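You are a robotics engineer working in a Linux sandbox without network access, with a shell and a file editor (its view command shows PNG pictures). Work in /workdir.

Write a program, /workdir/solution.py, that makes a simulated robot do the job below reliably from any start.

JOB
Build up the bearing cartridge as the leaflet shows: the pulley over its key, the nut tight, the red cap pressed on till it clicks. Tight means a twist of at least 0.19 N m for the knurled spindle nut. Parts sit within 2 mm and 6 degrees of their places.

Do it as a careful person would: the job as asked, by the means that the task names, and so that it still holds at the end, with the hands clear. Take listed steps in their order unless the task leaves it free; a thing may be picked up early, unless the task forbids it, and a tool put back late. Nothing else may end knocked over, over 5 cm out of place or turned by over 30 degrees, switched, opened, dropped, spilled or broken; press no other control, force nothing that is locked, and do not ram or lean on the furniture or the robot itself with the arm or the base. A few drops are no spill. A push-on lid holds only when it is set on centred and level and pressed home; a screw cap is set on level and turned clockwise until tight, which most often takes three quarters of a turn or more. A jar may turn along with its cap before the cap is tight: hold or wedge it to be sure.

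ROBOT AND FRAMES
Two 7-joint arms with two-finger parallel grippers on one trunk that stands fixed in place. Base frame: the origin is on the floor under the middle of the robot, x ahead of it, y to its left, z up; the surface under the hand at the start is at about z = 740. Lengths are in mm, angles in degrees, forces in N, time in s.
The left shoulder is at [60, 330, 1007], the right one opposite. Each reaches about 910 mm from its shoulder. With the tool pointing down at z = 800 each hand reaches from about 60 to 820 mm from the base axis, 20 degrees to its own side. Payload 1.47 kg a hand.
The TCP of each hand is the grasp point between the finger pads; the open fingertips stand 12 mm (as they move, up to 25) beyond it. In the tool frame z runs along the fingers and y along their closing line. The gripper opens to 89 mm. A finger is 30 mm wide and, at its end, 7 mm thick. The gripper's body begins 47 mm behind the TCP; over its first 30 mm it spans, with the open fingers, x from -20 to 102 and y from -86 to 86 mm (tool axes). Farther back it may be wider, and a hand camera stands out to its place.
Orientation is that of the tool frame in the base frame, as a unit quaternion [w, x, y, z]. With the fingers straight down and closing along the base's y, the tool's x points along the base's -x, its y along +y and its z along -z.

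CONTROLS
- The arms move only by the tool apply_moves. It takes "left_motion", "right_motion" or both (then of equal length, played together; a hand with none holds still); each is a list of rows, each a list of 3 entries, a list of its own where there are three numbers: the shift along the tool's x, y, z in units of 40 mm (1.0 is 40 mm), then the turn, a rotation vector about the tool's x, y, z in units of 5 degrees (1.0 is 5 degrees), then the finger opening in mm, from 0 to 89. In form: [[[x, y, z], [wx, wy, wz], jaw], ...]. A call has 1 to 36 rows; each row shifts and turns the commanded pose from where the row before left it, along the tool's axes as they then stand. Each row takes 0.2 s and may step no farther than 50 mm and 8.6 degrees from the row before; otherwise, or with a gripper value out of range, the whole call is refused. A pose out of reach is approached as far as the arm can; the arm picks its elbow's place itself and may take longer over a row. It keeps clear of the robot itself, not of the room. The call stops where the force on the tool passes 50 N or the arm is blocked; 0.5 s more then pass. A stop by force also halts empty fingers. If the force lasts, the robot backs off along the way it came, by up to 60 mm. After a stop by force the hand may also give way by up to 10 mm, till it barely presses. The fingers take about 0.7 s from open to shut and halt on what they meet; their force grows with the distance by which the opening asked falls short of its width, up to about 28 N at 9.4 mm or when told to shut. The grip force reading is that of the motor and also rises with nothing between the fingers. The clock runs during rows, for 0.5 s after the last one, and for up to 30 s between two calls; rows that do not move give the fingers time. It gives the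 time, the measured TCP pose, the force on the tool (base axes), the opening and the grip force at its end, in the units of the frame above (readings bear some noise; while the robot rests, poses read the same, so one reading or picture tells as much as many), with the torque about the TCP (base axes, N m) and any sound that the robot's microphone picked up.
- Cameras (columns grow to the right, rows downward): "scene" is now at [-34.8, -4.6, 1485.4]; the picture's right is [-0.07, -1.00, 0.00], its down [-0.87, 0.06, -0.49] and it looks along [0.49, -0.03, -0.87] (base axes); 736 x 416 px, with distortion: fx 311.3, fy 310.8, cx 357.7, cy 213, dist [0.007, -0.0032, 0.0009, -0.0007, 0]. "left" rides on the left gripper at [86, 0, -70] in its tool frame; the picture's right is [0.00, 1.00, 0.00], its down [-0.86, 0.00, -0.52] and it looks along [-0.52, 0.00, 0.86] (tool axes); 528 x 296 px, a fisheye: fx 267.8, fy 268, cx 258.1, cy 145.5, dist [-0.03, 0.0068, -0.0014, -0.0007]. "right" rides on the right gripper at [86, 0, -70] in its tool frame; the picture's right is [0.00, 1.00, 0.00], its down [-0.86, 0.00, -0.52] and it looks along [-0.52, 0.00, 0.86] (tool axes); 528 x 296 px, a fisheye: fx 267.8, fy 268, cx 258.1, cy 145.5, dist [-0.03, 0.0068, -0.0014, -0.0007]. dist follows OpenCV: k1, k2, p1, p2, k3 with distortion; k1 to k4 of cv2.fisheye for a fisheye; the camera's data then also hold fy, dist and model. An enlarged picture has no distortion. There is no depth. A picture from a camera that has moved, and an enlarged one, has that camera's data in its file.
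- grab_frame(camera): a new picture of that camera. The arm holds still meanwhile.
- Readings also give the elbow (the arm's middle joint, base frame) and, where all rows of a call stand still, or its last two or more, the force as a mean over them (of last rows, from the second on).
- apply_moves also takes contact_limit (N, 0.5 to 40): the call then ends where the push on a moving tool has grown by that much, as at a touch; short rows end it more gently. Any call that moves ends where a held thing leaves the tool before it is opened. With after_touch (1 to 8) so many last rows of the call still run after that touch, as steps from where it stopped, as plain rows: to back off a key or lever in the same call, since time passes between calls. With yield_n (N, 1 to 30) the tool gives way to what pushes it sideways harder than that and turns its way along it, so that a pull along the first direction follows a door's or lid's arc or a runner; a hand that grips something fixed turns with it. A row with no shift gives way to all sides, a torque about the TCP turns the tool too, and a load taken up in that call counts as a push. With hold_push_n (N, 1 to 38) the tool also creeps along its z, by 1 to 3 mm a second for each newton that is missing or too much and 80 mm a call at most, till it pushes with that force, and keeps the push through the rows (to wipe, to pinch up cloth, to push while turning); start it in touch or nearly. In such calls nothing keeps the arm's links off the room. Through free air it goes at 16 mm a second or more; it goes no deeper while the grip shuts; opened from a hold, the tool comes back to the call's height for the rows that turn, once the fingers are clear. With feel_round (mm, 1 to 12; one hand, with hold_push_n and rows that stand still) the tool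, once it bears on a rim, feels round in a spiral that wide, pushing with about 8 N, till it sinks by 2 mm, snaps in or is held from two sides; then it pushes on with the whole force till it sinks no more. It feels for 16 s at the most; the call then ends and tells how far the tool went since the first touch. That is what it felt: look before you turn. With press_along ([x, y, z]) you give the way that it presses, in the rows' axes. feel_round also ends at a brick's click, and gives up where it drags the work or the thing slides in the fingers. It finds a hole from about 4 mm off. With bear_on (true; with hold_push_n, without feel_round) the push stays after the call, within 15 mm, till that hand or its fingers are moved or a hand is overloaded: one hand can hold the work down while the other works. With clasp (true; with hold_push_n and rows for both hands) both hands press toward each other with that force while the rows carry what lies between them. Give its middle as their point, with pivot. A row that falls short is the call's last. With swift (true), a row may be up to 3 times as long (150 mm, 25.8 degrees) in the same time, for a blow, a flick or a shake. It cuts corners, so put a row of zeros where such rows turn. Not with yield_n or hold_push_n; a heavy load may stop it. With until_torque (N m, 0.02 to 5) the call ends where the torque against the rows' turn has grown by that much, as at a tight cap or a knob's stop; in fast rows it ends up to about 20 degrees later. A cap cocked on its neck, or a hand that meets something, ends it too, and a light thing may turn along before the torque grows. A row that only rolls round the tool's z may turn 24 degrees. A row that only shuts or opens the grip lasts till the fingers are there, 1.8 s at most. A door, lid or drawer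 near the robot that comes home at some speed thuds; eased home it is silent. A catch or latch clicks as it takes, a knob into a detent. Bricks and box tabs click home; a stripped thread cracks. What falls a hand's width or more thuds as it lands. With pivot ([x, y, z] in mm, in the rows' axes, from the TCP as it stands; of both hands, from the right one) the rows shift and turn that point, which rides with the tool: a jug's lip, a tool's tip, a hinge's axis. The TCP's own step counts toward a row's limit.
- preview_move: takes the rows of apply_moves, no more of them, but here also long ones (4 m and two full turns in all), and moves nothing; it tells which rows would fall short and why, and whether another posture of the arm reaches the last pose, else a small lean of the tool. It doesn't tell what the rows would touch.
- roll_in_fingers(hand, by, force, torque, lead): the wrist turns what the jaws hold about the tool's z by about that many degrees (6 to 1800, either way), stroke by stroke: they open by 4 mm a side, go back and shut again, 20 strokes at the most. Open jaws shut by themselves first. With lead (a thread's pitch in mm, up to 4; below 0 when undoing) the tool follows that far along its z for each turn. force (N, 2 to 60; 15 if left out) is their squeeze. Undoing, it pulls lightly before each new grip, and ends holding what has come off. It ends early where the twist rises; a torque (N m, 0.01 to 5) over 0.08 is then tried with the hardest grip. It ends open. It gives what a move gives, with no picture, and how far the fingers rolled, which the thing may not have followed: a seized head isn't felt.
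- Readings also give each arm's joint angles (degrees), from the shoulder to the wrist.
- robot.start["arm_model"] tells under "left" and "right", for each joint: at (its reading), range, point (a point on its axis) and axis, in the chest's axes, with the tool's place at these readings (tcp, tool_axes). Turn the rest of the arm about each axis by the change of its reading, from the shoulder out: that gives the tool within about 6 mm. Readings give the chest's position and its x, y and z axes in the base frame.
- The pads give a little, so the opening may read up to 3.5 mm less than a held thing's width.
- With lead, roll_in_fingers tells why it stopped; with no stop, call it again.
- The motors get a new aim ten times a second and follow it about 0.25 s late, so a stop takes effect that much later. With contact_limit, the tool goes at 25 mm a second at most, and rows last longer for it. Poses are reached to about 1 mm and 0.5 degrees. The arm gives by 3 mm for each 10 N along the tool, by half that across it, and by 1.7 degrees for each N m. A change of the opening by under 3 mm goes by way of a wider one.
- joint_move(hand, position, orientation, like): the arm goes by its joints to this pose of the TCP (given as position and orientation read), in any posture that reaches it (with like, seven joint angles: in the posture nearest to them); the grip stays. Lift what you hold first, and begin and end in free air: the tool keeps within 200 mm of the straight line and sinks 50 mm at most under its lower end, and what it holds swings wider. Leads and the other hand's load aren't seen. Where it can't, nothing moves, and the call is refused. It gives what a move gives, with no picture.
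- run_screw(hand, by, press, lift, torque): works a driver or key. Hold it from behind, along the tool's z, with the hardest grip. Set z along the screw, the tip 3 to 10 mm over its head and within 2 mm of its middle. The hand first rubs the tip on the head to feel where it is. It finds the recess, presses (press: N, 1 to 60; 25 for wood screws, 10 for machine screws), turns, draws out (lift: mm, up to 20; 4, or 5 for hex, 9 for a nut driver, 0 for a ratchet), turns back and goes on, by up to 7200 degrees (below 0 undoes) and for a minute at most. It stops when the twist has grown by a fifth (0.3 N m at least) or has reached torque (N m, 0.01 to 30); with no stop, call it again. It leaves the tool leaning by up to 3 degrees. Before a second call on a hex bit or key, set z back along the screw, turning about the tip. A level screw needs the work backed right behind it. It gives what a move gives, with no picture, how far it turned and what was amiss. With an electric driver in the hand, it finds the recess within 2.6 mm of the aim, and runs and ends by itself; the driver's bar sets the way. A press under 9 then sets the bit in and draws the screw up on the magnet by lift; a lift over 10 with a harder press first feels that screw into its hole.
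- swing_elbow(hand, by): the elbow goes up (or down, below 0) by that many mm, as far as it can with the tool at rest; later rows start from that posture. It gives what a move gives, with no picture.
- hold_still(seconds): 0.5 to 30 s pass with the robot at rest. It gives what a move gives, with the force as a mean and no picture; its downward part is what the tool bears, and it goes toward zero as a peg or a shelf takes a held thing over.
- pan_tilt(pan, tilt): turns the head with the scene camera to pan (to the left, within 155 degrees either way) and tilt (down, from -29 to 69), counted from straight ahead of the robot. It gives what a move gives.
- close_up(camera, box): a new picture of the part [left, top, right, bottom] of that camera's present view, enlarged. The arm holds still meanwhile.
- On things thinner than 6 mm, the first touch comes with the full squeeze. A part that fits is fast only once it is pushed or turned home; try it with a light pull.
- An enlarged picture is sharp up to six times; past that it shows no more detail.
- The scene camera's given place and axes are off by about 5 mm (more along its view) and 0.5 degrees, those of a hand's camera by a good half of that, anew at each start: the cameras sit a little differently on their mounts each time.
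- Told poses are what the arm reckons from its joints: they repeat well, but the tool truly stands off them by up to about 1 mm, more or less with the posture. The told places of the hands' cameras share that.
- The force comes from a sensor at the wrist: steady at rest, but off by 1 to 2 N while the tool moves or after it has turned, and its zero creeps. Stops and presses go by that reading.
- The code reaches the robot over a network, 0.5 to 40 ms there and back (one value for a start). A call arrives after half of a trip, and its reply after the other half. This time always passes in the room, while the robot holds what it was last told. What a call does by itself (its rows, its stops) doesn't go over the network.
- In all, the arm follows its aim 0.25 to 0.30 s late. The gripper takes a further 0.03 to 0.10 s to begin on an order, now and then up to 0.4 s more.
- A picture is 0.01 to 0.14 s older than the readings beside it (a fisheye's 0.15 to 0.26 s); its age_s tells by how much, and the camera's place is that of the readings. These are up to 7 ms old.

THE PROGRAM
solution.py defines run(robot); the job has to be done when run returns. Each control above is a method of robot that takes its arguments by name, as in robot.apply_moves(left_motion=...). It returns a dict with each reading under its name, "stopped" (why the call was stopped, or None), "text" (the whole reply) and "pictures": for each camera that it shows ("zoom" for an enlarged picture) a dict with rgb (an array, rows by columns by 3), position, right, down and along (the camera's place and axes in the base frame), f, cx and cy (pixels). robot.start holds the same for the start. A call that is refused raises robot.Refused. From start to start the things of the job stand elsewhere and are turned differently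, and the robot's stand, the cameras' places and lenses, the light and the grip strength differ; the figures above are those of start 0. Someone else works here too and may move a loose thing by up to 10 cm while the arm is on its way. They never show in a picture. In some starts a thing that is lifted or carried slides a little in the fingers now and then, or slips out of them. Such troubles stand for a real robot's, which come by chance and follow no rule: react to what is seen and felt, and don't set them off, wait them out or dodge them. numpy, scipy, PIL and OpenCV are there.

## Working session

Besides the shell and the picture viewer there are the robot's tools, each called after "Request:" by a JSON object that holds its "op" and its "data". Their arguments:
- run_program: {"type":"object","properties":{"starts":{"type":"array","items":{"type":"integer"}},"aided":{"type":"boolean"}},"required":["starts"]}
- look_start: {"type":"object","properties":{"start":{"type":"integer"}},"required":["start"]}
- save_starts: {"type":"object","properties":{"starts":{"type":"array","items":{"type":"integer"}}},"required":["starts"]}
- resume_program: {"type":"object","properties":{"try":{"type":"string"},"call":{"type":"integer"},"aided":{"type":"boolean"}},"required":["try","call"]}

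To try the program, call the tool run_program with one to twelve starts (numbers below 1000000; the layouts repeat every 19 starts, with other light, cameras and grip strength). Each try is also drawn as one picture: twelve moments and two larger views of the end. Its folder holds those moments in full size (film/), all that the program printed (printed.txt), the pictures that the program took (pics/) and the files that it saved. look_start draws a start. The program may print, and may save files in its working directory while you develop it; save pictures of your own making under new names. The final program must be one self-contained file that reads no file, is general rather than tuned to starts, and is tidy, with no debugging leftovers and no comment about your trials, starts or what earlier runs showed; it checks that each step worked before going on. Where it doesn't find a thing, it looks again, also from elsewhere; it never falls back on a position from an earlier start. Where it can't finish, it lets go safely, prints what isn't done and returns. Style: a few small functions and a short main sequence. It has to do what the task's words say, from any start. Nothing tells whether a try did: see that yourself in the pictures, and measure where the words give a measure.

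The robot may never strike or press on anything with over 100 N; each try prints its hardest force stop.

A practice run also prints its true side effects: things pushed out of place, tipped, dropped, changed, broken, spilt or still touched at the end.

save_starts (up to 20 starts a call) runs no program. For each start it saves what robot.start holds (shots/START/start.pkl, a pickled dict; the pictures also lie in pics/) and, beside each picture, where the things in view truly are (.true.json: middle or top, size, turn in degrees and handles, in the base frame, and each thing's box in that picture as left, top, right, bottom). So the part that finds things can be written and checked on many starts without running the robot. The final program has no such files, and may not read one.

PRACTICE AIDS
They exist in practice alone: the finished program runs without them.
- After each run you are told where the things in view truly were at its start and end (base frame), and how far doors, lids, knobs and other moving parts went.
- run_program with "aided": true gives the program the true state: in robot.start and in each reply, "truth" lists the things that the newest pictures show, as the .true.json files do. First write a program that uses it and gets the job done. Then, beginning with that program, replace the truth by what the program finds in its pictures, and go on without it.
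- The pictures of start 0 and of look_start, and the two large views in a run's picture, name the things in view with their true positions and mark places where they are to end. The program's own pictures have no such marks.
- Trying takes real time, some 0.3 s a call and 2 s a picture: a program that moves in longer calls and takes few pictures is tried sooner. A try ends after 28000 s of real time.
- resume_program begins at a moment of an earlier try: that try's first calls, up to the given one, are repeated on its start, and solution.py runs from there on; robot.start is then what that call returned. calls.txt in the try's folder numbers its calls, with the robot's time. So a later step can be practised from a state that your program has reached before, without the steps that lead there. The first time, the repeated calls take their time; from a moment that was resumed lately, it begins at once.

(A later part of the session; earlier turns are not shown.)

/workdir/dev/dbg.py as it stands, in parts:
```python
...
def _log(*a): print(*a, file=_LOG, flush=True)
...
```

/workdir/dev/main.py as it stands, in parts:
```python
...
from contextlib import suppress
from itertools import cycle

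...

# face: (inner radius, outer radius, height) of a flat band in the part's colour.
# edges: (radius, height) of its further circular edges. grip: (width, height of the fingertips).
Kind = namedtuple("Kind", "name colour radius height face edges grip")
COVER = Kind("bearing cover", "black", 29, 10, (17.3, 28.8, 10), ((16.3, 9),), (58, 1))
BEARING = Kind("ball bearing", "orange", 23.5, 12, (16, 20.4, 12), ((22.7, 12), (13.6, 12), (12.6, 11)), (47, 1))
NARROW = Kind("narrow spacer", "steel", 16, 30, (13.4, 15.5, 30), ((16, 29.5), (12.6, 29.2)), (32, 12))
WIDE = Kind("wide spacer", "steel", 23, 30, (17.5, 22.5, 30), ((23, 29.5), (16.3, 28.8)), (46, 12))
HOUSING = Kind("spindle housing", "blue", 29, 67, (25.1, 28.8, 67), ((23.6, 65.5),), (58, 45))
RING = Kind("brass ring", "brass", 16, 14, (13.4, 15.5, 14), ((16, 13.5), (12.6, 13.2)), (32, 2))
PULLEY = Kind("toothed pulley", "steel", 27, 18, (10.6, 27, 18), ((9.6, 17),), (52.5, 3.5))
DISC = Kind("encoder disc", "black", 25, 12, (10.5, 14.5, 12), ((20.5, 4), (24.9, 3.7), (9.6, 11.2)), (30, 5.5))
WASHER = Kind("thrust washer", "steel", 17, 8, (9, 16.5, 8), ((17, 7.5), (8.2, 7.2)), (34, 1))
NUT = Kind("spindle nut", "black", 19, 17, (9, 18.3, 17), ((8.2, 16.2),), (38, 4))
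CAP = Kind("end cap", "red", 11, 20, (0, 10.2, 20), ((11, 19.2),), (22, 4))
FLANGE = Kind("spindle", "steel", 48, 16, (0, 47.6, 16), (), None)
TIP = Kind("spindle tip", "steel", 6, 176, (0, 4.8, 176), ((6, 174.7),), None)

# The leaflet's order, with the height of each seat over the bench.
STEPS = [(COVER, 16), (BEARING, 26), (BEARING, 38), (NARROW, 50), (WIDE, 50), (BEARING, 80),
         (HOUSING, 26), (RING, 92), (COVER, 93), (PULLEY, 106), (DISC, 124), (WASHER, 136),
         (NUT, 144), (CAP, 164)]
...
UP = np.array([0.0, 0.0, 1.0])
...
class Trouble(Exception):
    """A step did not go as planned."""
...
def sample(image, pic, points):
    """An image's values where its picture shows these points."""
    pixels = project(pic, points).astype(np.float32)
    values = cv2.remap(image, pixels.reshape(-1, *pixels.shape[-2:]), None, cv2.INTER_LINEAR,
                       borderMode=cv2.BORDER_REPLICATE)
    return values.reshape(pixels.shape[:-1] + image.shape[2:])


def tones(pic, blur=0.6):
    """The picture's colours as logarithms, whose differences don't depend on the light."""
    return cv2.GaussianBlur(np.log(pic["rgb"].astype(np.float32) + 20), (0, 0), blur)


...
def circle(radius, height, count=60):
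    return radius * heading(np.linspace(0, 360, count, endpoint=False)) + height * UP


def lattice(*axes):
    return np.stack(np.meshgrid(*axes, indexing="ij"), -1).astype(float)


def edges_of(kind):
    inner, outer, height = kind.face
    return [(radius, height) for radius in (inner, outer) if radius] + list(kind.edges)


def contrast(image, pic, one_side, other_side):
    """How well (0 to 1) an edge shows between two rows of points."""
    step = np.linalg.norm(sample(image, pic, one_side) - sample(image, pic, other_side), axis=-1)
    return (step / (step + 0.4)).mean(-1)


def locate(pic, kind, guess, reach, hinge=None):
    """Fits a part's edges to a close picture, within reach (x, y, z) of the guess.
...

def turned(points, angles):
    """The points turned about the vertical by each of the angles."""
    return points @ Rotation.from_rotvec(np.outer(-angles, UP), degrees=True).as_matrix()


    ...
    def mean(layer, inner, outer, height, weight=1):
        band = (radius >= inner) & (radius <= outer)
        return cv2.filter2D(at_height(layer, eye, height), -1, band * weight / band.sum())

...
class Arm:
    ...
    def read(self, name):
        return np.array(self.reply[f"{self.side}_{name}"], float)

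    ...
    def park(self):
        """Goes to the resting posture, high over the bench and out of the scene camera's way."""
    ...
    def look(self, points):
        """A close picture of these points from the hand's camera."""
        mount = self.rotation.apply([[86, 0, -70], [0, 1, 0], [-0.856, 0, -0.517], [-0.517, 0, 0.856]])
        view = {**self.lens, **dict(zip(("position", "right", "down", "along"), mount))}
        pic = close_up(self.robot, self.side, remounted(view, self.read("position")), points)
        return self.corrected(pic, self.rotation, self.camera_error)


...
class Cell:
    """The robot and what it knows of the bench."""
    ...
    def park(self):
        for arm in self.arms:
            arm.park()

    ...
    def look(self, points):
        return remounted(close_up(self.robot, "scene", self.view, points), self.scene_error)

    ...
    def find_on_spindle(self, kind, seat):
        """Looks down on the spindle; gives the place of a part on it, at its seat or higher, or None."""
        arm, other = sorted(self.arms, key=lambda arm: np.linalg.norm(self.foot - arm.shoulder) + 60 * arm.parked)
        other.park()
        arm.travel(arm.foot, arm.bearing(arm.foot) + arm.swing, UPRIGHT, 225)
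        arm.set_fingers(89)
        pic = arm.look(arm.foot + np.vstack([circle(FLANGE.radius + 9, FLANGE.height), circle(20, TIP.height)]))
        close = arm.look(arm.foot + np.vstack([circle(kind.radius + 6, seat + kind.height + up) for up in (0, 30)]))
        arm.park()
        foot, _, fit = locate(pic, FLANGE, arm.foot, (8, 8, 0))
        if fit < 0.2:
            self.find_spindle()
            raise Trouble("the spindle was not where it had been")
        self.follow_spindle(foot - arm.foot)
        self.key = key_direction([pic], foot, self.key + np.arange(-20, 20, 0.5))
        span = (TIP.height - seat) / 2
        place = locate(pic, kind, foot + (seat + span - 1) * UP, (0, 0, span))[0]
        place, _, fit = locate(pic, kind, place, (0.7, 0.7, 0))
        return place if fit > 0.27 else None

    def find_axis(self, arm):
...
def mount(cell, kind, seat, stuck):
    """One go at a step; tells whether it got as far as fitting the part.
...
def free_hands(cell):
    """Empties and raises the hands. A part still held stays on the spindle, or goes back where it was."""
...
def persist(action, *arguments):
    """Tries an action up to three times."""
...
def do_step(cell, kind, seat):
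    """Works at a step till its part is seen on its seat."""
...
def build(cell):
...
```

```bash
cd /workdir/dev && sed -n 680,1000p main.py; cat dbg.py; cat mk.py
```

```text
    rated = []
    for swing in swings:
        yaw = arm.bearing(place) + swing
        wrist = np.linalg.norm((place - arm.shoulder - 262 * np.sin(np.radians(tilt)) * heading(yaw))[:2])
        cramped = tilt == SIDEWAYS and (wrist < 345 or np.linalg.norm((place - arm.shoulder)[:2]) < 390)
        failed = any(np.linalg.norm((place - spot)[:2]) < 30 and abs(yaw - bad_yaw) < 20 and tilt == bad_tilt
                     for spot, bad_yaw, bad_tilt in arm.failures)
        if 245 < wrist < 675 and not cramped and not failed:
            strain = abs(abs(swing) - tilt) / 100 + abs(wrist - 450) / 100
            rated.append((min(room_for_hand(arm, kind, place, yaw, tilt, obstacles), 22) - strain, yaw))
    return rated


def plan_grip(cell, kind, place, goal, tilt, end_tilt=None, allowed=lambda arm, yaw, end_yaw: True):
    """The roomiest of the allowed grips that take a part from its place to the goal."""
    end_tilt = tilt if end_tilt is None else end_tilt
    here, there = (cell.obstacles(place, np.linalg.norm((spot - cell.foot)[:2]) > 20) for spot in (place, goal))
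    grips = [NO_GRIP]
    for arm in cell.arms:
        for swings in postures(max(tilt, end_tilt)):
            ends = rate_yaws(arm, kind, goal, end_tilt, swings, there)
            grips += [Grip(min(room, end_room) + (room + end_room) / 20, arm, yaw, tilt, end_yaw, end_tilt)
                      for room, yaw in rate_yaws(arm, kind, place, tilt, swings, here)
                      for end_room, end_yaw in ends if allowed(arm, yaw, end_yaw)]
    return max(grips, key=lambda grip: grip.room)


def plan_detour(cell, kind, place, goal, ways):
    """The best of some ways to move a part to a free spot, from where it can go on to the goal."""
    options = [(-np.inf, NO_GRIP, None)]
    for spot in cell.free_spots(kind, place):
        onward = plan_grip(cell, kind, spot, goal, tilt_for(goal)).room
        if onward > ENOUGH_ROOM:
            for way in ways:
                grip = plan_grip(cell, kind, place, spot, *way)
                options.append((min(grip.room, onward - 4, 14) - grip.tilt / 40, grip, spot))
        if max(option[0] for option in options) > 12 or len(options) > 60:
            break
    return max(options, key=lambda option: option[0])[1:]


def tilt_for(goal):
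    return SIDEWAYS if goal[2] < BENCH + DEEPEST_UPRIGHT else UPRIGHT


# ---------------------------------------------------------------- handling

def approach(grip, kind, place):
    """Brings the open hand from its rest to a place high over a part."""
    if grip.room < -10:
        raise Trouble(f"there is no room to grip the {kind.name}")
    arm = grip.arm
    arm.point, arm.opening = hold_point(kind, grip.tilt), kind.grip[0] + 14
    swing = grip.yaw - arm.bearing(place)
    arm.come_to_middle(90 * np.sign(swing) if grip.tilt == SIDEWAYS else swing)
    arm.travel(place, grip.yaw, grip.tilt)
    if np.linalg.norm((arm.place - place)[:2]) > 12:
        arm.fail(place, "fell short")
    return arm


def inspect(arm, kind, place):
    """Lowers the open hand to just over a part; gives its exact place and a picture of it."""
    for height, reach in ((90, 12), (kind.height - kind.grip[1] + 12, 5)):
        arm.go(place + height * UP)
        arm.rest()
        pic = arm.look(place + circle(kind.radius + reach + 2, kind.height))
        place, _, fit = locate(pic, kind, place, (reach, reach, 0))
        if fit < 0.25:
            raise Trouble(f"the {kind.name} is not where it was seen")
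    return place, pic


def check_held(arm, kind):
    if abs(arm.read("width") - kind.grip[0]) > 3:
        raise Trouble(f"the {kind.name} is not well in the fingers")


def grasp(arm, kind, place):
    arm.settle(place + (kind.height - kind.grip[1] + 10) * UP)
    if not arm.move(place, speed=20, contact_limit=5) and arm.place[2] > place[2] + 2:
        arm.fail(place, f"met something on its way down to the {kind.name}")
    arm.settle(place)
    arm.point = arm.rotation.inv().apply(place - arm.read("position")) * [1, 0, 1]
    arm.set_fingers(kind.grip[0] - 12)
    arm.origin = (place, arm.yaw, arm.tilt)
    check_held(arm, kind)


def let_go(arm):
    arm.set_fingers(min(arm.read("width") + 12, 89))


def set_down(arm, spot, yaw, tilt):
    if np.linalg.norm((arm.place - spot)[:2]) > 3 or arm.place[2] > BENCH + 30:
        arm.travel(spot, yaw, tilt)
        arm.go(over(spot, 30))
    arm.move(over(spot, -6), speed=12, contact_limit=4)
    let_go(arm)


def stand_up(cell, kind, goal):
    """Grips a fallen part across its axis, and sets it upright with a quarter turn of the hand."""
    place, axis = cell.find_fallen(kind)
    lying = kind._replace(height=2 * kind.radius, grip=(kind.grip[0], max(kind.radius - 12, 1)))

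    def along_axis(arm, yaw, end_yaw):
        return abs(wrapped(2 * (yaw - axis))) <= 6

    ways = [(SIDEWAYS, BACKWARD, along_axis), (BACKWARD, SIDEWAYS, along_axis)]
    grip, spot = plan_detour(cell, lying, place, goal, ways)
    if grip.room < 2:
        grip, spot = plan_detour(cell, lying, place, goal, [(tilt, tilt, along_axis) for tilt in (UPRIGHT, LEANING)])
    arm = approach(grip, lying, place)
    grasp(arm, lying, place)
    arm.come_to_middle(np.copysign(90, grip.yaw - arm.bearing(place)))
    if grip.end_tilt != grip.tilt:
        arm.point += attitude(0, grip.tilt).inv().apply(kind.radius * UP)
        arm.point -= attitude(0, grip.end_tilt).inv().apply(kind.height / 2 * UP)
    set_down(arm, spot, grip.end_yaw, grip.end_tilt)


def pick_up(cell, kind, places, goal):
    """Grips the handiest part of this kind, after moving it out of a tight spot if need be."""
    tilt = tilt_for(goal)
    grip, place = max(((plan_grip(cell, kind, place, goal, tilt), place) for place in places), key=lambda o: o[0].room)
    if grip.room < ENOUGH_ROOM:
        first, spot = plan_detour(cell, kind, place, goal, [(UPRIGHT,), (LEANING,), (SIDEWAYS,)])
        if first.room > grip.room + 3:
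            arm = approach(first, kind, place)
            grasp(arm, kind, inspect(arm, kind, place)[0])
            set_down(arm, spot, first.end_yaw, first.end_tilt)
            arm.park()
            place[:] = spot
            grip = plan_grip(cell, kind, place, goal, tilt)
    arm = approach(grip, kind, place)
    exact, pic = inspect(arm, kind, place)
    if kind is PULLEY:
        turn = cell.key - keyway_direction(pic, exact)
        grip = plan_grip(cell, kind, place, goal, tilt,
                         allowed=lambda other, yaw, end_yaw: other is arm and abs(wrapped(yaw + turn - end_yaw)) <= 3)
        arm.travel(exact, grip.yaw, tilt)
        exact, _ = inspect(arm, kind, exact)
    grasp(arm, kind, exact)
    return grip


def line_up(cell, grip, kind):
    """Measures the held part beside the spindle's tip, then holds it just over the tip."""
    arm, yaw = grip.arm, grip.end_yaw
    arm.travel(arm.foot - (kind.radius + 0.6 * kind.height + 25) * heading(yaw), yaw, grip.tilt)
    arm.rest()
    check_held(arm, kind)
    pic = arm.look(arm.place + circle(kind.radius + 9, kind.height))
    unmoved = locate(pic, kind, arm.place, (0.7, 0.7, 0))
    slid = locate(pic, kind, arm.place - 2 * UP, (6, 6, 6), hinge=arm.rotation.apply([0, 1, 0]))
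    place, lean, fit = slid if slid[2] > unmoved[2] + 0.06 else unmoved
    if fit < 0.25 or abs(lean) > 9:
        raise Trouble(f"the {kind.name} has slid in the fingers")
    arm.point = arm.rotation.inv().apply(place - arm.read("position"))
    if kind is PULLEY:
        yaw += wrapped(cell.key - keyway_direction(pic, place))
    axis = cell.find_axis(arm)
    arm.go(over(axis), yaw, arm.tilt - lean * (1 if abs(lean) > 3 else 0.5))
    arm.settle(over(axis, TIP.height + 4))
    return axis


def lower(arm, goal, force, speed):
    """Lowers the held part toward the goal till it meets something, giving way to side forces."""
    at_rest = arm.read("wrist_force")
    for _ in range(12):
        give = (arm.read("wrist_force") - at_rest) * 0.3
        height = max(arm.place[2] - 20, goal[2])
        if not arm.move(over(goal + give, height - BENCH), speed=speed, contact_limit=force) or height == goal[2]:
            return


def slide_on(arm, kind, goal, slack=4):
    """Lowers the held part to within slack of the goal, easing it aside or round wherever it catches."""
    aim, yaw = goal, arm.yaw
    turns = cycle([2, -2, 4, -4, 6, -6])
    for attempt in range(1, 13):
        for force, speed in ((8, 15), (14, 5)):
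            lower(arm, aim - 1.5 * UP, force, speed)
            check_held(arm, kind)
            if arm.place[2] < goal[2] + slack:
                return
        if kind is PULLEY and arm.place[2] < goal[2] + 20:
            arm.go(arm.place + 2 * UP, yaw + next(turns))
        else:
            aim = goal + 0.65 * np.sqrt(attempt) * heading(137.5 * attempt)
            arm.go(over(aim, arm.place[2] - BENCH + 2.5))
    raise Trouble(f"the {kind.name} catches on the spindle")


def screw_on(arm, kind, goal):
    """Sets the nut on the thread and turns it down till it is tight."""
    slide_on(arm, kind, goal, slack=13)
    arm.opening = kind.grip[0] + 20
    for _ in range(6):
        wrist = arm.read("joint angles")[6]
        arm.call("roll_in_fingers", hand=arm.side, by=1800, lead=1.5, torque=0.3)
        arm.yaw += (arm.read("joint angles")[6] - wrist) * np.sign(arm.shoulder[1])
        if "twist" in (arm.reply["stopped"] or ""):
            return
    raise Trouble(f"the {kind.name} does not get tight")


def press_on(arm, kind, goal):
    """Sets the cap on the tip and presses it till it clicks."""
    slide_on(arm, kind, goal, slack=5)
    arm.move(over(arm.place, goal[2] - BENCH - 14), speed=5, contact_limit=35)


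def mount(cell, kind, seat, stuck):
    """One go at a step; tells whether it got as far as fitting the part.

    stuck is the part's place if it is on the spindle already.
    """
    goal = cell.foot + seat * UP
    cell.survey([loose for loose, _ in STEPS[len(cell.mounted) + (stuck is not None):]])
    if stuck is not None:
        grip = pick_up(cell, kind, [stuck], goal)
        grip.arm.go(grip.arm.place, grip.end_yaw)
        axis = over(grip.arm.place, 0)
    elif places := [place for other, place in cell.parts if other is kind]:
        grip = pick_up(cell, kind, places, goal)
        axis = line_up(cell, grip, kind)
    else:
        stand_up(cell, kind, goal)
        return False
    {NUT: screw_on, CAP: press_on}.get(kind, slide_on)(grip.arm, kind, axis + seat * UP)
    let_go(grip.arm)
    return kind is not CAP or any(arm.heard_snap for arm in cell.arms)


def free_hands(cell):
    """Empties and raises the hands. A part still held stays on the spindle, or goes back where it was."""
    for arm in cell.arms:
        if arm.parked:
            continue
        arm.rest()
        if arm.read("width") > arm.opening + 3:
            if np.linalg.norm((arm.place - arm.foot)[:2]) < 10 and arm.place[2] < BENCH + TIP.height - 5:
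                let_go(arm)
            else:
                set_down(arm, *arm.origin)
        arm.rise()
        arm.point = np.zeros(3)


def check(cell, kind, seat):
    free_hands(cell)
    return cell.find_on_spindle(kind, seat)


def persist(action, *arguments):
    """Tries an action up to three times."""
    for _ in range(2):
        try:
            return action(*arguments)
        except Trouble as trouble:
            print(f"Trying again: {trouble}.")
    return action(*arguments)


def do_step(cell, kind, seat):
    """Works at a step till its part is seen on its seat."""
    place = None
    for _ in range(10):
        try:
            fitted = mount(cell, kind, seat, place)
        except Trouble as trouble:
            print(f"With the {kind.name}: {trouble}.")
            fitted = False
        place = persist(check, cell, kind, seat)
        if place is None and fitted:
            return
        if place is not None and place[2] < cell.foot[2] + seat + 3 and (fitted or kind not in (NUT, CAP)):
            return
    raise Trouble(f"the {kind.name} would not go on")


def build(cell):
    try:
        if cell.foot is None:
            persist(cell.find_spindle)
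        for step in STEPS[len(cell.mounted):]:
            do_step(cell, *step)
            cell.mounted.append(step)
        print("The cartridge is built.")
    except Trouble as trouble:
        print(f"Not done, as {trouble}:", ", ".join(kind.name for kind, _ in STEPS[len(cell.mounted):]))
        with suppress(Trouble):
            free_hands(cell)
            cell.park()


def run(robot):
    build(Cell(robot))


# ======================= debug tail
_STATES = {}
import zlib as _zl, pickle as _pk, time as _tm, traceback as _tb, base64 as _b64
np.set_printoptions(precision=1, suppress=True, linewidth=220)
_LOG = open('log.txt', 'w')
def _log(*a): print(*a, file=_LOG, flush=True)
def _s(v):
    if isinstance(v, Kind): return v.name
    if isinstance(v, Arm): return v.side
    if isinstance(v, dict): return 'pic' if 'rgb' in v else 'dict'
    if isinstance(v, (float, np.floating)): return f'{v:.2f}'
    if isinstance(v, list) and v and isinstance(v[0], tuple) and isinstance(v[0][0], Kind): return f'{v[0][0].name} {v[0][1]}'
    if isinstance(v, (tuple, list)): return '(' + ' '.join(_s(x) for x in v[:16]) + ')'
    if isinstance(v, np.ndarray): return str(v) if v.size < 8 else 'arr'
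    if isinstance(v, Cell): return ''
    return str(v)
class _Spy:
    def __init__(s, r): s._r = r; s.start = r.start; s.Refused = r.Refused; s.n = 0; s.npic = 0; s.seen = {}
    def __getattr__(s, name):
        f = getattr(s._r, name)
        def call(**kw):
            s.n += 1
            side = kw.get('hand') or ('left' if 'left_motion' in kw else 'right' if 'right_motion' in kw else None)
            o = {k: (len(v) if 'motion' in k else v) for k, v in kw.items() if k not in ('hand', 'orientation', 'like', 'box', 'position')}
            try: r = f(**kw)
            except s._r.Refused as e:
                _log(f'  #{s.n} {name} {o} REFUSED {e}'); raise
            t = f"  #{s.n} {name[:10]} {' '.join(f'{k[:7]}={v}' for k, v in o.items())} t={r.get('time', 0):.0f}"
            if side and side + '_position' in r:
                g = lambda k: np.array(r[side + '_' + k])
                t += f" p{g('position')} F{g('wrist_force')} w{g('width')} g{g('grip_force')}"
                if name != 'apply_moves' or len(kw[side + '_motion']) > 8: t += f" q{g('joint angles').round().astype(int)}"
            if r.get('stopped'): t += ' STOP ' + str(r['stopped']).split('):')[-1].split(';')[0].replace('the force on the tool changed by as much as was asked','touch')
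            for l in r['text'].splitlines():
                if 'heard' in l or (name in ('roll_in_fingers', 'preview_move') or 'hold_push_n' in kw or 'until_torque' in kw) and not l.startswith(('left', 'right', 'chest', 'head', 'time', 'truth')) or 'until_torque' in kw and l.startswith(side + '_wrist_t'): t += ' | ' + l[:400]
            if name != 'close_up': _log(t)
            else: s.npic += 1
            if name == 'close_up':
                for th in (r.get('truth') or []):
                    key = (th['name'], tuple(th['centre']), th.get('tilt'))
                    if key not in s.seen: s.seen[key] = 1; _log('      truth', th['name'], th['centre'], th.get('yaw'), th.get('tilt'))
            return r
        return call
def _wrap(owner, name, before=False):
    f = owner[name] if isinstance(owner, dict) else getattr(owner, name)
    def g(*a, **k):
        if before: _log('==', name, _s(a), _s(list(k.values())), f'real {_tm.time() - _T0:.0f}')
        try: r = f(*a, **k)
        except Trouble as e:
            _log('!!', name, 'TROUBLE', e); raise
        if not before or r is not None: _log('   >', name, _s(a), '->', _s(r))
        return r
    owner.__setitem__(name, g) if isinstance(owner, dict) else setattr(owner, name, g)
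for _n in 'locate locate_fallen key_direction keyway_direction plan_detour'.split():
    if _n in globals(): _wrap(globals(), _n)
for _n in 'calibrate approach grasp line_up set_down slide_on screw_on press_on mount stand_up'.split():
    if _n in globals(): _wrap(globals(), _n, True)
for _n in 'find_on_spindle look_from_side find_fallen'.split():
    if hasattr(Cell, _n): _wrap(Cell, _n)
_T0 = _tm.time()
_find = find_parts
def find_parts(pics, kinds):
    r = _find(pics, kinds)
    _log('   finds', ' '.join(f"{k.name.replace(' ', '_')}:{v:.2f}@{p[0]:.0f},{p[1]:.0f}" for v, k, p in r))
    return r
_survey = Cell.survey
def _sv(c, wanted):
    thin = lambda p: {**p, 'rgb': np.zeros(p['rgb'].shape[:2] + (0,), np.uint8)}
    _STATES[c.robot.n] = _pk.dumps(({**{k: v for k, v in vars(c).items() if k not in ('robot', 'arms', 'parts', 'clutter')}, 'mounted': len(c.mounted), 'view': thin(c.view), 'clutter_masks': c.clutter_masks[:1]}, [{**{k: v for k, v in vars(a).items() if k not in ('robot', 'reply')}, 'lens': thin(a.lens)} for a in c.arms]))
    _STATES[c.robot.n] = _zl.compress(_STATES[c.robot.n]); _pk.dump(_STATES, open('states.pkl', 'wb'))
    _log('== survey', len(wanted), 'after call', c.robot.n, [(a.foot, a.camera_error) for a in c.arms] if len(wanted) == 14 else '')
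    return _survey(c, wanted)
Cell.survey = _sv
_run = run
def run(robot):
    robot = _Spy(robot)
    try:
        if 'RESUME' in globals():
            c, arms = _pk.loads(_zl.decompress(_b64.b64decode(STATE))); c['mounted'] = STEPS[:c['mounted']]
            robot.start = {**robot.start, **robot.hold_still(seconds=0.5), 'pictures': {a['side']: a['lens'] for a in arms}}
            cell = Cell(robot); vars(cell).update(c)
            for a, v in zip(cell.arms, arms): vars(a).update(v)
            RESUME(cell)
        else: _run(robot)
    except Exception:
        print(_tb.format_exc()[-200:]); _log(_tb.format_exc())
    _log('END real', _tm.time() - _T0)
"""mk.py [run folder, resume script]: builds ../solution.py with the debug tail"""
import sys, base64, pickle, numpy as np
s=open('/workdir/dev/main.py').read()+open('/workdir/dev/dbg.py').read()
if len(sys.argv)>2:   # mk.py RUN CALL script.py
    st=pickle.load(open(f'/workdir/runs/{sys.argv[1]}/states.pkl','rb'))[int(sys.argv[2])]
    s+=f'\nSTATE={base64.b64encode(st)!r}\n'+open(sys.argv[3]).read()
elif len(sys.argv)>1: s+=open(sys.argv[1]).read()
open('/workdir/solution.py','w').write(s)

import dis,builtins,types
g={}; exec(compile(s.replace("open('log.txt', 'w')","None"),'s','exec'),g)
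def walk(c):
    for i in dis.get_instructions(c):
        if i.opname=='LOAD_GLOBAL' and i.argval not in g and not hasattr(builtins,i.argval) and i.argval not in('STATE','RESUME'): print('UNDEFINED',i.argval,c.co_name)
    for k in c.co_consts:
        if isinstance(k,types.CodeType): walk(k)
walk(compile(s,'s','exec'))
```

```bash
cd /workdir/dev && cat t24.py; echo ------; cat t25.py; echo -----; cat t14.py | head -40; ls /workdir/runs; cat /workdir/show.sh; cat /workdir/p.sh
```

```text
from t14 import *
import zlib,sys
def arms_of(run):
    S=pickle.load(open(f'../runs/{run}/states.pkl','rb')); return {a['side']:a for a in pickle.loads(zlib.decompress(S[max(S)]))[1]}
def checks(run):
    """(number of parts on the spindle, wide picture, close picture, flange place)"""
    L=open(f'../runs/{run}/log.txt').read().splitlines(); F=ld.load(run); arms=arms_of(run); out=[]
    for i,l in enumerate(L):
        if l.startswith('  #') and '=1 t=' in l: n=int(l.split()[0][1:]); side='left' if 'left' in l else 'right'
        if l.startswith('== mount'):
            name,seat=re.search(r'\( (.*?) (\d+)',l).groups(); step=STEPS.index((K[name],int(seat))); ok=False
        if '> mount' in l: ok='True' in l
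        if '> locate (pic spindle [' in l and 'key_dir' in L[i+1] and '(8 8 0)' in l:
            out.append((step+ok,hand_pic(F[n+1],arms[side]['camera_error'])[0],hand_pic(F[n+2],arms[side]['camera_error'])[0],nums(l)[1]))
    return out
if __name__=='__main__':
    from PIL import Image
    T=[]
    for run,steps in (('015_start2',(4,8)),('015_start6',(4,8)),('015_start8',(4,5)),('015_start0',(3,8))):
        C={c[0]:c for c in checks(run)[::-1]}
        for s in steps:
            _,w,pic,foot=C[s]; k,seat=STEPS[s-1]; im=(255*(pic['rgb']/255.)**.7).astype(np.uint8).copy()
            for r,h in edges_of(k)[:2]:
                for u,v in project(pic,foot+seat*UP+circle(r,h,16)): cv2.circle(im,(int(round(u)),int(round(v))),1,(0,255,0),-1)
            T.append(cv2.resize(im,(370,370)))
    Image.fromarray(np.vstack([np.hstack(T[:4]),np.hstack(T[4:])])).save('/tmp/a.png')
------
from t24 import *
def scores(pic,kind,foot,seat,gap=.3,xy=.5):
    near=circle(1,0)@(pic['position']-foot)>0
    spots=foot+lattice([-xy,0,xy],[-xy,0,xy],np.arange(seat-2,TIP.height,.5)).reshape(-1,1,3)
    im=tones(pic,.7); C=[]
    for r,h in edges_of(kind):
        st=np.linalg.norm(sample(im,pic,spots+circle(r-gap,h)[near])-sample(im,pic,spots+circle(r+gap,h)[near]),axis=-1); C.append(st/(st+.4))
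    C=np.array(C); M=C.mean(-1); Q=np.percentile(C,30,axis=-1)
    out=[]
    for f in (M.mean(0),M.min(0),Q.mean(0),np.percentile(C.mean(0),20,axis=-1),np.exp(np.log(C+.02).mean((0,2)))):
        out.append((f.max(),spots[f.argmax(),0,2]-foot[2]-seat))
    return out
if __name__=='__main__':
    P={s:[] for s in range(15)}; A={s:[] for s in range(15)}
    for run in [r[8:] for r in sorted(glob.glob('../runs/015_*'))]:
        for s,w,c,foot in checks(run):
            if s: P[s-1].append(scores(w,STEPS[s-1][0],foot,STEPS[s-1][1]))
            if s<14: A[s].append(scores(w,STEPS[s][0],foot,STEPS[s][1]))
    for s in range(14):
        p=np.array(P[s]); a=np.array(A[s]) if A[s] else np.zeros((1,5,2))
        print(f'{STEPS[s][0].name:16}',' | '.join(f'{p[:,j,0].min():.2f} {a[:,j,0].max():.2f} z{p[:,j,1].min():.1f}..{p[:,j,1].max():.1f}' for j in range(5)))
-----
import re,glob,pickle,numpy as np
from multiprocessing import Pool
from main import *
import ld
cv2.setNumThreads(1)
K={k.name:k for k,_ in STEPS}
nums=lambda l:[np.array([float(x) for x in g.replace(',',' ').split()]) for g in re.findall(r'\[([-\d., e+]*?)\]',l)]
np.set_printoptions(precision=1,suppress=True)
M=np.array([[0, 1, 0], [-0.856, 0, -0.517], [-0.517, 0, 0.856]])
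def hand_pic(f,err):
    p=ld.pic(f); R=Rotation.from_matrix(np.array([p['right'],p['down'],p['along']]).T@M)
    return Arm.corrected(None,p,R,err),R
def one(run):
    out=[]
    L=open(f'../runs/{run}/log.txt').read().splitlines(); F=ld.load(run)
    arms={a['side']:a for a in pickle.load(open(f'../runs/{run}/state.pkl','rb'))[1]}
    for i,l in enumerate(L):
        if l.startswith('  #'): n=int(l.split()[0][1:]); 
        if l.startswith('== grasp'): bench=nums(l)[0]
        if l.startswith('== line_up'):
            m=l.split('( (')[1].split(); side=m[1]; R0=attitude(float(m[2]),float(m[3])); p0=nums(L[i-1])[0]
        if '(6 6 6)' in l:
            k=K[re.search(r'pic (.*?) \[',l)[1]]; a,b=nums(l); lean,fit=map(float,l[:-1].split()[-2:])
            p1=nums([t for t in L[:i] if t.startswith('  #')][-1])[0]
            pic,R=hand_pic(F[n+1],arms[side]['camera_error'])
            pt=R0.inv().apply(bench-p0)*[1,0,1]; a=p1+R.apply(pt)
            c,_,f2=locate(pic,k,a,(3,3,0))
            yv=R.apply([0,1,0]); xv=np.cross(UP,yv)
            out.append((run[9:],k.name,(c-a)@xv,(c-a)@yv,f2,fit,b[2]-a[2],lean,side))
    return out
if __name__=='__main__':
    res=sum(Pool(4).map(one,[r[8:] for r in sorted(glob.glob('../runs/012_*'))]),[])
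    pickle.dump(res,open('/tmp/t14.pkl','wb'))
    for k in K:
        print(k,' '.join(f"{r[0]}{r[8][0]}:{r[2]:.1f},{r[3]:.1f}"+(f"(+{r[5]-r[4]:.2f} dz{r[6]:.1f})" if r[5]-r[4]>0.03 else '') for r in res if r[1]==k))
002_start1
003_start1
004_start1
005_start1
006_start1
007_start12
007_start2
007_start6
008_start10
009_start3
010_start16
011_start16
011_start8
012_start0
012_start1
012_start13
012_start15
012_start2
012_start5
012_start6
012_start8
013_start0
013_start15
013_start17
013_start2
013_start6
013_start8
014_start2
014_start8
015_start0
015_start15
015_start2
015_start6
015_start8
#!/bin/bash
# digest of run logs: show.sh [-v] folders
cd /workdir/runs && python3 - "$@" <<'PY'
import re,sys,glob
V='-v' in sys.argv
nums=lambda l:[[float(x) for x in g.split()] for g in re.findall(r'\[([-\d. e+]*?)\]',l)]
for run in [r for a in sys.argv[1:] if a!='-v' for r in sorted(glob.glob(a))]:
    out=[];cur='';odd=False;started=False;last=''
    L=open(run+'/log.txt').read().splitlines()
    for i,l in enumerate(L):
        if l.startswith('=='): last=l.split()[1]
        if l.startswith('== mount'):
            if odd or V: out.append(cur)
            cur='  '+re.search(r'\( (.*?) \d',l)[1].replace(' spacer','').split()[-1]; odd=False; started=True
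        elif l.startswith('== survey'): cur+='#'+l.split()[5]
        elif l.startswith('== approach'): m=l.split('((')[1].split(); cur+=f' {m[1][0]}{m[3]}/{float(m[0]):.0f}'; odd|=float(m[0])<6
        elif l.startswith(('== set_down','== stand_up')): cur+=' '+last.upper(); odd=True
        elif '> look_from_side' in l: cur+=' SIDE'; odd|=not out
        elif not started: pass
        elif '> locate_fallen' in l: cur+=' fallen'+l.split('->')[1]
        elif '> locate (pic spindle tip' in l:
            a,b=nums(l); f=float(l.split()[-1][:-1]); bad=max(abs(b[0]-a[0]),abs(b[1]-a[1]))>1 or f<.3
            if V or bad: cur+=f' tip({b[0]-a[0]:.1f},{b[1]-a[1]:.1f};{f})'; odd|=bad
        elif '> locate' in l and 'pic spindle [' not in l:
            f=float(l.split()[-1][:-1]); lean=float(l.split()[-2]); a,b=nums(l)[0],nums(l)[-1]
            if 'find_on' in ''.join(L[i+2:i+3]): continue
            if '(6 6 6)' in ''.join(L[i+1:i+2]): f0=f; continue
            if '(6 6 6)' in l:
                if f>f0+.06 or f<.3: cur+=f' SLID{f0}>{f}/{lean:.0f}°dz{b[2]-a[2]-2:.1f}'; odd=True
                continue
            scene='find_on' in ''.join(L[i+1:i+2]); bad=f<(.33 if scene else .3) or abs(lean)>3 or (last=='line_up' and not scene and max(abs(x-y) for x,y in zip(a,b))>3)
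            if V or bad: cur+=f' {"s" if scene else "h" if last=="line_up" else "f"}{f}'+(f'/{lean:.0f}°dz{b[2]-a[2]:.1f}' if lean else ''); odd|=bad
        elif '> find_on_spindle' in l:
            e=None if 'None' in l else round(nums(l)[0][2]-740.2-float(l.split(')')[0].split()[-1]),1); cur+=f' seat{e}'; odd|=e is None or abs(e)>2.5
        elif l.startswith('!!') and not L[i-1].startswith('!!'): cur+=' !!'+l.split('TROUBLE')[1].split(':')[0]; odd=True
        elif l.startswith('  #'):
            n=l.split()[0]
            if 'STOP' in l: w=l.split('STOP ')[1].split('|')[0].strip()[:30]; odd|=w!='touch' and 'roll' not in l or cur.endswith('T'); cur+=' T' if w=='touch' else f' [{w}{n}]'
            if 'heard' in l: cur+=' <'+l.split('heard')[1][2:22]+n+'>'; odd|='click' not in l
            if 'REFUSED' in l: cur+=l[:200]; odd=True
        elif l.startswith('END'): cur+=' '+l[:13]
    print(run); print('\n'.join([o for o in out if o]+[cur]))
PY
#!/bin/bash
awk -v a=$2 -v b=$3 '/^  #/{n=substr($1,2)+0} n>=a&&n<=b' /workdir/runs/$1/log.txt | grep -v 'finds\|== survey' | sed 's/apply_move \(left_mo\|right_m\)=/m/; s/  */ /g; s/\[ /[/g; s/the commanded pose.*//; s/contact=/c/; s/ t=[0-9]*//; s/ g[0-9.]*\( \|$\)/ /' | cut -c1-${4:-170}; echo
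```

```bash
cd /workdir/dev && time python3 t25.py
```

```text
bearing cover    0.56 0.00 z0.0..3.0 | 0.43 0.00 z0.0..4.0 | 0.50 0.00 z-0.5..2.5 | 0.47 0.00 z-1.5..5.0 | 0.54 0.00 z0.0..3.0
ball bearing     0.49 0.28 z1.0..3.0 | 0.39 0.25 z-2.0..2.0 | 0.46 0.13 z0.5..3.0 | 0.47 0.23 z-1.5..3.0 | 0.48 0.20 z1.0..3.0
ball bearing     0.45 0.31 z0.0..2.0 | 0.31 0.21 z-1.5..3.0 | 0.41 0.19 z0.0..1.5 | 0.41 0.21 z-2.0..2.5 | 0.44 0.23 z0.0..1.5
narrow spacer    0.44 0.29 z-1.0..2.5 | 0.32 0.20 z-1.0..2.5 | 0.39 0.19 z-1.5..3.0 | 0.39 0.20 z-1.0..2.5 | 0.42 0.21 z-1.0..2.5
wide spacer      0.38 0.29 z-0.5..3.0 | 0.24 0.22 z-2.0..2.0 | 0.35 0.17 z-0.5..3.0 | 0.34 0.22 z-0.5..2.5 | 0.36 0.22 z0.0..3.0
ball bearing     0.46 0.28 z-0.5..2.0 | 0.30 0.25 z-1.5..0.5 | 0.42 0.14 z-0.5..1.5 | 0.43 0.22 z-1.5..1.5 | 0.43 0.21 z-0.5..1.5
spindle housing  0.51 0.32 z-0.5..1.0 | 0.45 0.26 z-1.5..1.0 | 0.46 0.20 z-0.5..1.5 | 0.47 0.25 z-0.5..0.5 | 0.52 0.23 z-0.5..1.0
brass ring       0.41 0.32 z-2.0..1.0 | 0.32 0.29 z-2.0..7.5 | 0.33 0.20 z-1.5..1.5 | 0.37 0.25 z-0.5..1.5 | 0.40 0.26 z-2.0..1.0
bearing cover    0.59 0.42 z-1.5..1.0 | 0.53 0.37 z-2.0..1.0 | 0.52 0.28 z-2.0..1.5 | 0.51 0.33 z-1.5..2.0 | 0.59 0.35 z-1.5..1.5
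toothed pulley   0.56 0.42 z-1.0..1.5 | 0.51 0.28 z-1.5..1.0 | 0.51 0.32 z-1.0..1.0 | 0.52 0.31 z-1.0..1.5 | 0.57 0.34 z-1.0..1.5
encoder disc     0.40 0.24 z-0.5..1.5 | 0.25 0.18 z7.5..9.5 | 0.33 0.14 z-0.5..2.0 | 0.33 0.16 z-0.5..2.0 | 0.33 0.15 z-0.5..1.5
thrust washer    0.50 0.32 z-0.5..3.0 | 0.39 0.31 z-1.0..1.5 | 0.43 0.17 z-1.5..1.5 | 0.39 0.24 z-1.5..3.0 | 0.46 0.24 z-0.5..1.5
spindle nut      0.54 0.35 z1.5..2.5 | 0.37 0.26 z1.5..3.0 | 0.46 0.23 z0.5..2.5 | 0.48 0.25 z0.5..3.0 | 0.50 0.25 z1.5..2.5
end cap          0.36 0.26 z-1.0..1.0 | 0.28 0.25 z-1.0..1.0 | 0.26 0.11 z-1.5..1.0 | 0.23 0.10 z-1.5..1.0 | 0.34 0.19 z-1.0..1.5
real	0m5.438s
user	0m5.520s
sys	0m0.106s
```

```bash
cd /workdir/runs && for r in 015_start0 015_start6; do awk '/== screw_on/{f=1} f{print} /> mount/{if(f) exit}' $r/log.txt | cut -c1-420 | grep -v truth; done
```

```text
== screw_on (right spindle nut [439.4  18.5 883.7]) () real 1270
== slide_on (right spindle nut [439.4  18.5 883.7]) (13) real 1270
  #731 apply_move right_m=7 contact=8 t=958 p[440.2  19.6 929.1] F[1.8 2.1 0.9] w37.6 g28.3
  #732 apply_move right_m=7 contact=8 t=960 p[440.3  19.4 922.2] F[ 1.5  3.  -0.2] w37.6 g27.9 STOP  touch
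  #733 roll_in_fi by=1800 lead=1.5 torque=0.3 t=1024 p[441.   19.7 918.4] F[ 0.   0.  -0.5] w56.8 g0.0 q[ 36  12   7 111  -1  58 151] | fingers rolled: 1050.0 | strokes: 7
  #734 roll_in_fi by=1800 lead=1.5 torque=0.3 t=1086 p[440.5  19.4 913.5] F[-0.3 -0.1  0.1] w56.8 g0.0 q[ 37  12   6 111  -1  57 152] | fingers rolled: 900.0 | strokes: 6
  #735 roll_in_fi by=1800 lead=1.5 torque=0.3 t=1121 p[441.1  19.8 912.8] F[-0.3  0.3  0. ] w55.6 g0.0 q[ 20  13  24 111  -6  57 -33] STOP the twist at the wrist rose to the torque asked for | fingers rolled: 220.0 | strokes: 4 | stopped: the twist at the wrist rose to the torque asked for
  #736 apply_move right_m=1 t=1122 p[441.1  19.8 912.8] F[-0.3  0.5  0. ] w67.6 g0.0
   > mount ( spindle nut 144 None) -> True
== screw_on (right spindle nut [439.9  68.  884. ]) () real 1229
== slide_on (right spindle nut [439.9  68.  884. ]) (13) real 1229
  #679 apply_move right_m=7 contact=8 t=950 p[440.5  69.2 930.5] F[1.1 1.4 3.1] w37.8 g27.7
  #680 apply_move right_m=7 contact=8 t=952 p[440.9  69.7 921.8] F[0.7 3.2 0.6] w37.8 g28.0 STOP  touch
  #681 roll_in_fi by=1800 lead=1.5 torque=0.3 t=1016 p[441.2  69.5 917.5] F[-0.4  0.4  0.1] w57.3 g0.1 q[ 45  19   1 101   0  62 160] | fingers rolled: 1060.0 | strokes: 7
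  #682 roll_in_fi by=1800 lead=1.5 torque=0.3 t=1078 p[441.4  70.1 913.5] F[-0.1  0.4  0.2] w57.3 g0.1 q[ 47  19   0 101   0  60 160] | fingers rolled: 900.0 | strokes: 6
  #683 roll_in_fi by=1800 lead=1.5 torque=0.3 t=1112 p[441.9  70.4 912.6] F[-0.1  0.7  0.1] w56.9 g0.1 q[ 29  20  20 101  -7  60  12] STOP the twist at the wrist rose to the torque asked for | fingers rolled: 205.0 | strokes: 4 | stopped: the twist at the wrist rose to the torque asked for
  #684 apply_move right_m=1 t=1113 p[441.9  70.4 912.6] F[-0.2  0.4  0.3] w68.6 g0.0
   > mount ( spindle nut 144 None) -> True
```

```bash
cd /workdir && ./p.sh 015_start6 444 472 150 | head -70
```

```text
 #444 joint_move p[399.8 330.6 1220.5] F[-0.4 0.5 -0.7] w88.9 q[0 -19 -1 94 0 106 0]
 > locate (pic spindle [440.2 70.4 740.3] (8 8 0)) -> ([439.6 70.3 740.3] 0.00 0.35)
 > key_direction ((pic) [439.6 70.3 740.3] arr) -> 179.50
 > locate (pic brass ring [439.6 70.3 873.3] (0 0 42.00)) -> ([439.6 70.3 840.2] 0.00 0.25)
 > locate (pic brass ring [439.6 70.3 840.2] (0.70 0.70 0)) -> ([440.3 70.5 840.2] 0.00 0.25)
 > find_on_spindle ( brass ring 92) -> None
== mount ( bearing cover 93 None) () real 787
== approach ((15.16 right 107.14 63 100.46 63) bearing cover [269. 121. 740.]) () real 793
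 #449 m26 p[407.3 -52.2 1037.7] F[0.3 0.2 0.1] w72.2 q[29 -6 9 112 1 75 -89]
 #450 m14 p[271.4 110.1 955.3] F[0.1 0.1 0.2] w72.2 q[40 -6 8 142 91 51 -129]
 > approach ((15.16 right 107.14 63 100.46 63) bearing cover [269. 121. 740.]) -> right
 #451 m4 p[272.5 111.6 854.5] F[0.1 -0.1 0.1] w72.2 
 #452 m1 p[272.1 111.6 854.8] F[-0.2 -0.2 0.5] w72.2 
 > locate (pic bearing cover [269. 121. 740.] (12 12 0)) -> ([268.7 123.3 740. ] 0.00 0.66)
 #454 m3 p[271.9 114. 784.1] F[0.2 0.1 -0.3] w72.2 
 #455 m1 p[271.4 114. 784.4] F[0. 0.2 -0.2] w72.2 
 > locate (pic bearing cover [268.7 123.3 740. ] (5 5 0)) -> ([268.9 123. 740. ] 0.00 0.66)
== grasp (right bearing cover [268.9 123. 740. ]) () real 808
 #457 m1 p[272.5 113.2 783.5] F[0. 0.1 0.4] w72.2 
 #458 m1 p[271.5 114.3 783.5] F[0.3 0.3 0. ] w72.2 
 #459 m1 p[271.8 113. 782.5] F[0.1 -0.4 0.1] w72.2 
 #460 m5 c5 p[271.7 113.3 769.7] F[-0.5 0.1 0.2] w72.2 STOP touch
!! grasp TROUBLE the right arm met something on its way down to the bearing cover
!! mount TROUBLE the right arm met something on its way down to the bearing cover
 #461 m1 p[271.7 113.2 769.7] F[0. 0.2 -0.4] w72.2 
 #462 m7 p[271.1 114. 956.1] F[-0.2 0.8 -0.1] w72.2 
 #463 m14 p[420.5 -66.3 1019.5] F[-0.3 0.3 0.7] w72.2 q[17 -6 18 115 2 71 -44]
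 #464 joint_move p[400.2 -330.9 1220. ] F[0.1 0.7 0. ] w72.2 q[0 -19 0 94 0 105 0]
 #465 m13 p[441.3 71.9 962.2] F[-0.5 0.6 -1. ] w88.9 q[16 -1 19 119 0 63 0]
 #466 m1 p[441.3 72.3 962.3] F[-0.3 0.4 -0.8] w88.9 
 #469 m3 p[419.1 65.9 1019.8] F[-0.5 0.7 -1.5] w88.9 
 #470 joint_move p[400. 329.3 1219.5] F[-0.3 0.5 -0.9] w88.9 q[0 -19 0 94 0 105 0]
 > locate (pic spindle [440.2 70.4 740.3] (8 8 0)) -> ([440.3 70.3 740.3] 0.00 0.44)
 > key_direction ((pic) [440.3 70.3 740.3] arr) -> 179.50
 > locate (pic bearing cover [440.3 70.3 873.8] (0 0 41.50)) -> ([440.3 70.3 839.5] 0.00 0.26)
 > locate (pic bearing cover [440.3 70.3 839.5] (0.70 0.70 0)) -> ([441.1 70.9 839.5] 0.00 0.27)
 > find_on_spindle ( bearing cover 93) -> None
== mount ( bearing cover 93 None) () real 825
== approach ((6.50 right 131.14 63 100.46 63) bearing cover [269. 121. 740.]) () real 832
```

```bash
cd /workdir/dev && cp main.py main_015.py && python3 - <<'EOF'
s=open('main.py').read()
def rep(a,b):
    global s
    assert s.count(a)==1,(s.count(a),a)
    s=s.replace(a,b)
i=s.index('# face: (inner'); j=s.index("# The leaflet's order")
s=s[:i]+'''# face: (inner radius, outer radius, height) of a flat band in the part's colour.
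# edges: (radius, height) of its further circular edges. grip: (width, height of the fingertips).
# least_fit: how well its edges have to show for it to count as seen on the spindle.
Kind = namedtuple("Kind", "name colour radius height face edges grip least_fit", defaults=(None, None))
COVER = Kind("bearing cover", "black", 29, 10, (17.3, 28.8, 10), ((16.3, 9),), (58, 1), 0.4)
BEARING = Kind("ball bearing", "orange", 23.5, 12, (16, 20.4, 12), ((22.7, 12), (13.6, 12), (12.6, 11)), (47, 1), 0.3)
NARROW = Kind("narrow spacer", "steel", 16, 30, (13.4, 15.5, 30), ((16, 29.5), (12.6, 29.2)), (32, 12), 0.27)
WIDE = Kind("wide spacer", "steel", 23, 30, (17.5, 22.5, 30), ((23, 29.5), (16.3, 28.8)), (46, 12), 0.27)
HOUSING = Kind("spindle housing", "blue", 29, 67, (25.1, 28.8, 67), ((23.6, 65.5),), (58, 45), 0.35)
RING = Kind("brass ring", "brass", 16, 14, (13.4, 15.5, 14), ((16, 13.5), (12.6, 13.2)), (32, 2), 0.27)
PULLEY = Kind("toothed pulley", "steel", 27, 18, (10.6, 27, 18), ((9.6, 17),), (52.5, 3.5), 0.4)
DISC = Kind("encoder disc", "black", 25, 12, (10.5, 14.5, 12), ((20.5, 4), (24.9, 3.7), (9.6, 11.2)), (30, 5.5), 0.23)
WASHER = Kind("thrust washer", "steel", 17, 8, (9, 16.5, 8), ((17, 7.5), (8.2, 7.2)), (34, 1), 0.3)
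NUT = Kind("spindle nut", "black", 19, 17, (9, 18.3, 17), ((8.2, 16.2),), (38, 4), 0.35)
CAP = Kind("end cap", "red", 11, 20, (0, 10.2, 20), ((11, 19.2),), (22, 4), 0.2)
FLANGE = Kind("spindle", "steel", 48, 16, (0, 47.6, 16), ())
TIP = Kind("spindle tip", "steel", 6, 176, (0, 4.8, 176), ((6, 174.7),))

'''+s[j:]
rep('''def contrast(image, pic, one_side, other_side):
    """How well (0 to 1) an edge shows between two rows of points."""
    step = np.linalg.norm(sample(image, pic, one_side) - sample(image, pic, other_side), axis=-1)
    return (step / (step + 0.4)).mean(-1)
''','''def contrast(image, pic, one_side, other_side, summary=np.mean):
    """How well (0 to 1) an edge shows between two rows of points."""
    step = np.linalg.norm(sample(image, pic, one_side) - sample(image, pic, other_side), axis=-1)
    return summary(step / (step + 0.4), axis=-1)
''')
rep('from itertools import cycle','from functools import partial\nfrom itertools import cycle')
rep('''def turned(points, angles):''','''def locate_on_spindle(pic, kind, foot, seat):
    """The place of a part on the spindle, at its seat or higher, by the near half of its edges; or None."""
    near = circle(1, 0) @ (pic["position"] - foot) > 0
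    places = foot + lattice([-0.5, 0, 0.5], [-0.5, 0, 0.5], np.arange(seat - 2, TIP.height, 0.5)).reshape(-1, 1, 3)
    fits = np.mean([contrast(tones(pic, 0.7), pic, *(places + circle(r + gap, h)[near] for gap in (-0.3, 0.3)),
                             summary=partial(np.percentile, q=30)) for r, h in edges_of(kind)], 0)
    return places[fits.argmax(), 0] if fits.max() > kind.least_fit else None


def turned(points, angles):''')
rep('''        close = arm.look(arm.foot + np.vstack([circle(kind.radius + 6, seat + kind.height + up) for up in (0, 30)]))
''','')
rep('''        span = (TIP.height - seat) / 2
        place = locate(pic, kind, foot + (seat + span - 1) * UP, (0, 0, span))[0]
        place, _, fit = locate(pic, kind, place, (0.7, 0.7, 0))
        return place if fit > 0.27 else None
''','''        return locate_on_spindle(pic, kind, foot, seat)
''')
i=s.index('def do_step(')
s=s[:i]+'''def do_step(cell, kind, seat):
    """Works at a step till its part is felt or seen to be on its seat, and is not seen above it."""
    place = None
    for _ in range(10):
        try:
            felt = mount(cell, kind, seat, place)
        except Trouble as trouble:
            print(f"With the {kind.name}: {trouble}.")
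            felt = False
        place = persist(check, cell, kind, seat)
        seen = place is not None and place[2] < cell.foot[2] + seat + 5
        if (felt and (seen or place is None)) or (seen and kind not in (NUT, CAP)):
            cell.mounted.append((kind, seat))
            return
    raise Trouble(f"the {kind.name} would not go on")


def run(robot):
    cell = Cell(robot)
    try:
        persist(cell.find_spindle)
        for kind, seat in STEPS:
            do_step(cell, kind, seat)
        print("The cartridge is built.")
    except Trouble as trouble:
        print(f"Not done, as {trouble}:", ", ".join(kind.name for kind, _ in STEPS[len(cell.mounted):]))
        with suppress(Trouble):
            free_hands(cell)
            cell.park()
'''
rep('''"""One go at a step; tells whether it got as far as fitting the part.''','''"""One go at a step; tells whether the part was felt to reach its seat (the nut tight, the cap clicked).''')
open('main.py','w').write(s)

d=open('dbg.py').read()
d=d.replace("_run = run\n","""def build(cell, upto=14):
    try:
        for step in STEPS[len(cell.mounted):upto]: do_step(cell, *step)
    except Trouble as t: print('Not done', t)
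_los = locate_on_spindle
def locate_on_spindle(pic, kind, foot, seat):
    r = _los(pic, kind, foot, seat)
    lo, hi = 0, 1
    for _ in range(7):
        m = (lo + hi) / 2
        lo, hi = (m, hi) if _los(pic, kind._replace(least_fit=m), foot, seat) is not None else (lo, m)
    _log('   presence', kind.name, f'{lo:.2f} of {kind.least_fit}')
    return r
_run = run
""")
open('dbg.py','w').write(d)
EOF
python3 mk.py; grep -n '== survey\|== mount' ../runs/015_start2/log.txt | cut -c1-60 | paste - - 
```

```text
82:== mount ( bearing cover 16 None) () real 62	83:== survey 14 after call 43 [(array([640.4, 119.3, 740.1])
141:== mount ( ball bearing 26 None) () real 131	142:== survey 13 after call 88 
198:== mount ( ball bearing 38 None) () real 200	199:== survey 12 after call 133 
253:== mount ( narrow spacer 50 None) () real 281	254:== survey 11 after call 176 
309:== mount ( wide spacer 50 None) () real 372	310:== survey 10 after call 218 
363:== mount ( ball bearing 80 None) () real 439	364:== survey 9 after call 260 
416:== mount ( spindle housing 26 None) () real 508	417:== survey 8 after call 301 
469:== mount ( brass ring 92 None) () real 591	470:== survey 7 after call 342 
520:== mount ( brass ring 92 [641.1 119.8 840.6]) () real 66	521:== survey 6 after call 381 
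557:== mount ( bearing cover 93 None) () real 731	558:== survey 6 after call 411 
613:== mount ( toothed pulley 106 None) () real 808	614:== survey 5 after call 455 
673:== mount ( encoder disc 124 None) () real 899	674:== survey 4 after call 501 
726:== mount ( thrust washer 136 None) () real 963	727:== survey 3 after call 542 
805:== mount ( spindle nut 144 None) () real 1065	806:== survey 2 after call 603 
856:== mount ( end cap 164 None) () real 1458	857:== survey 1 after call 641 
```

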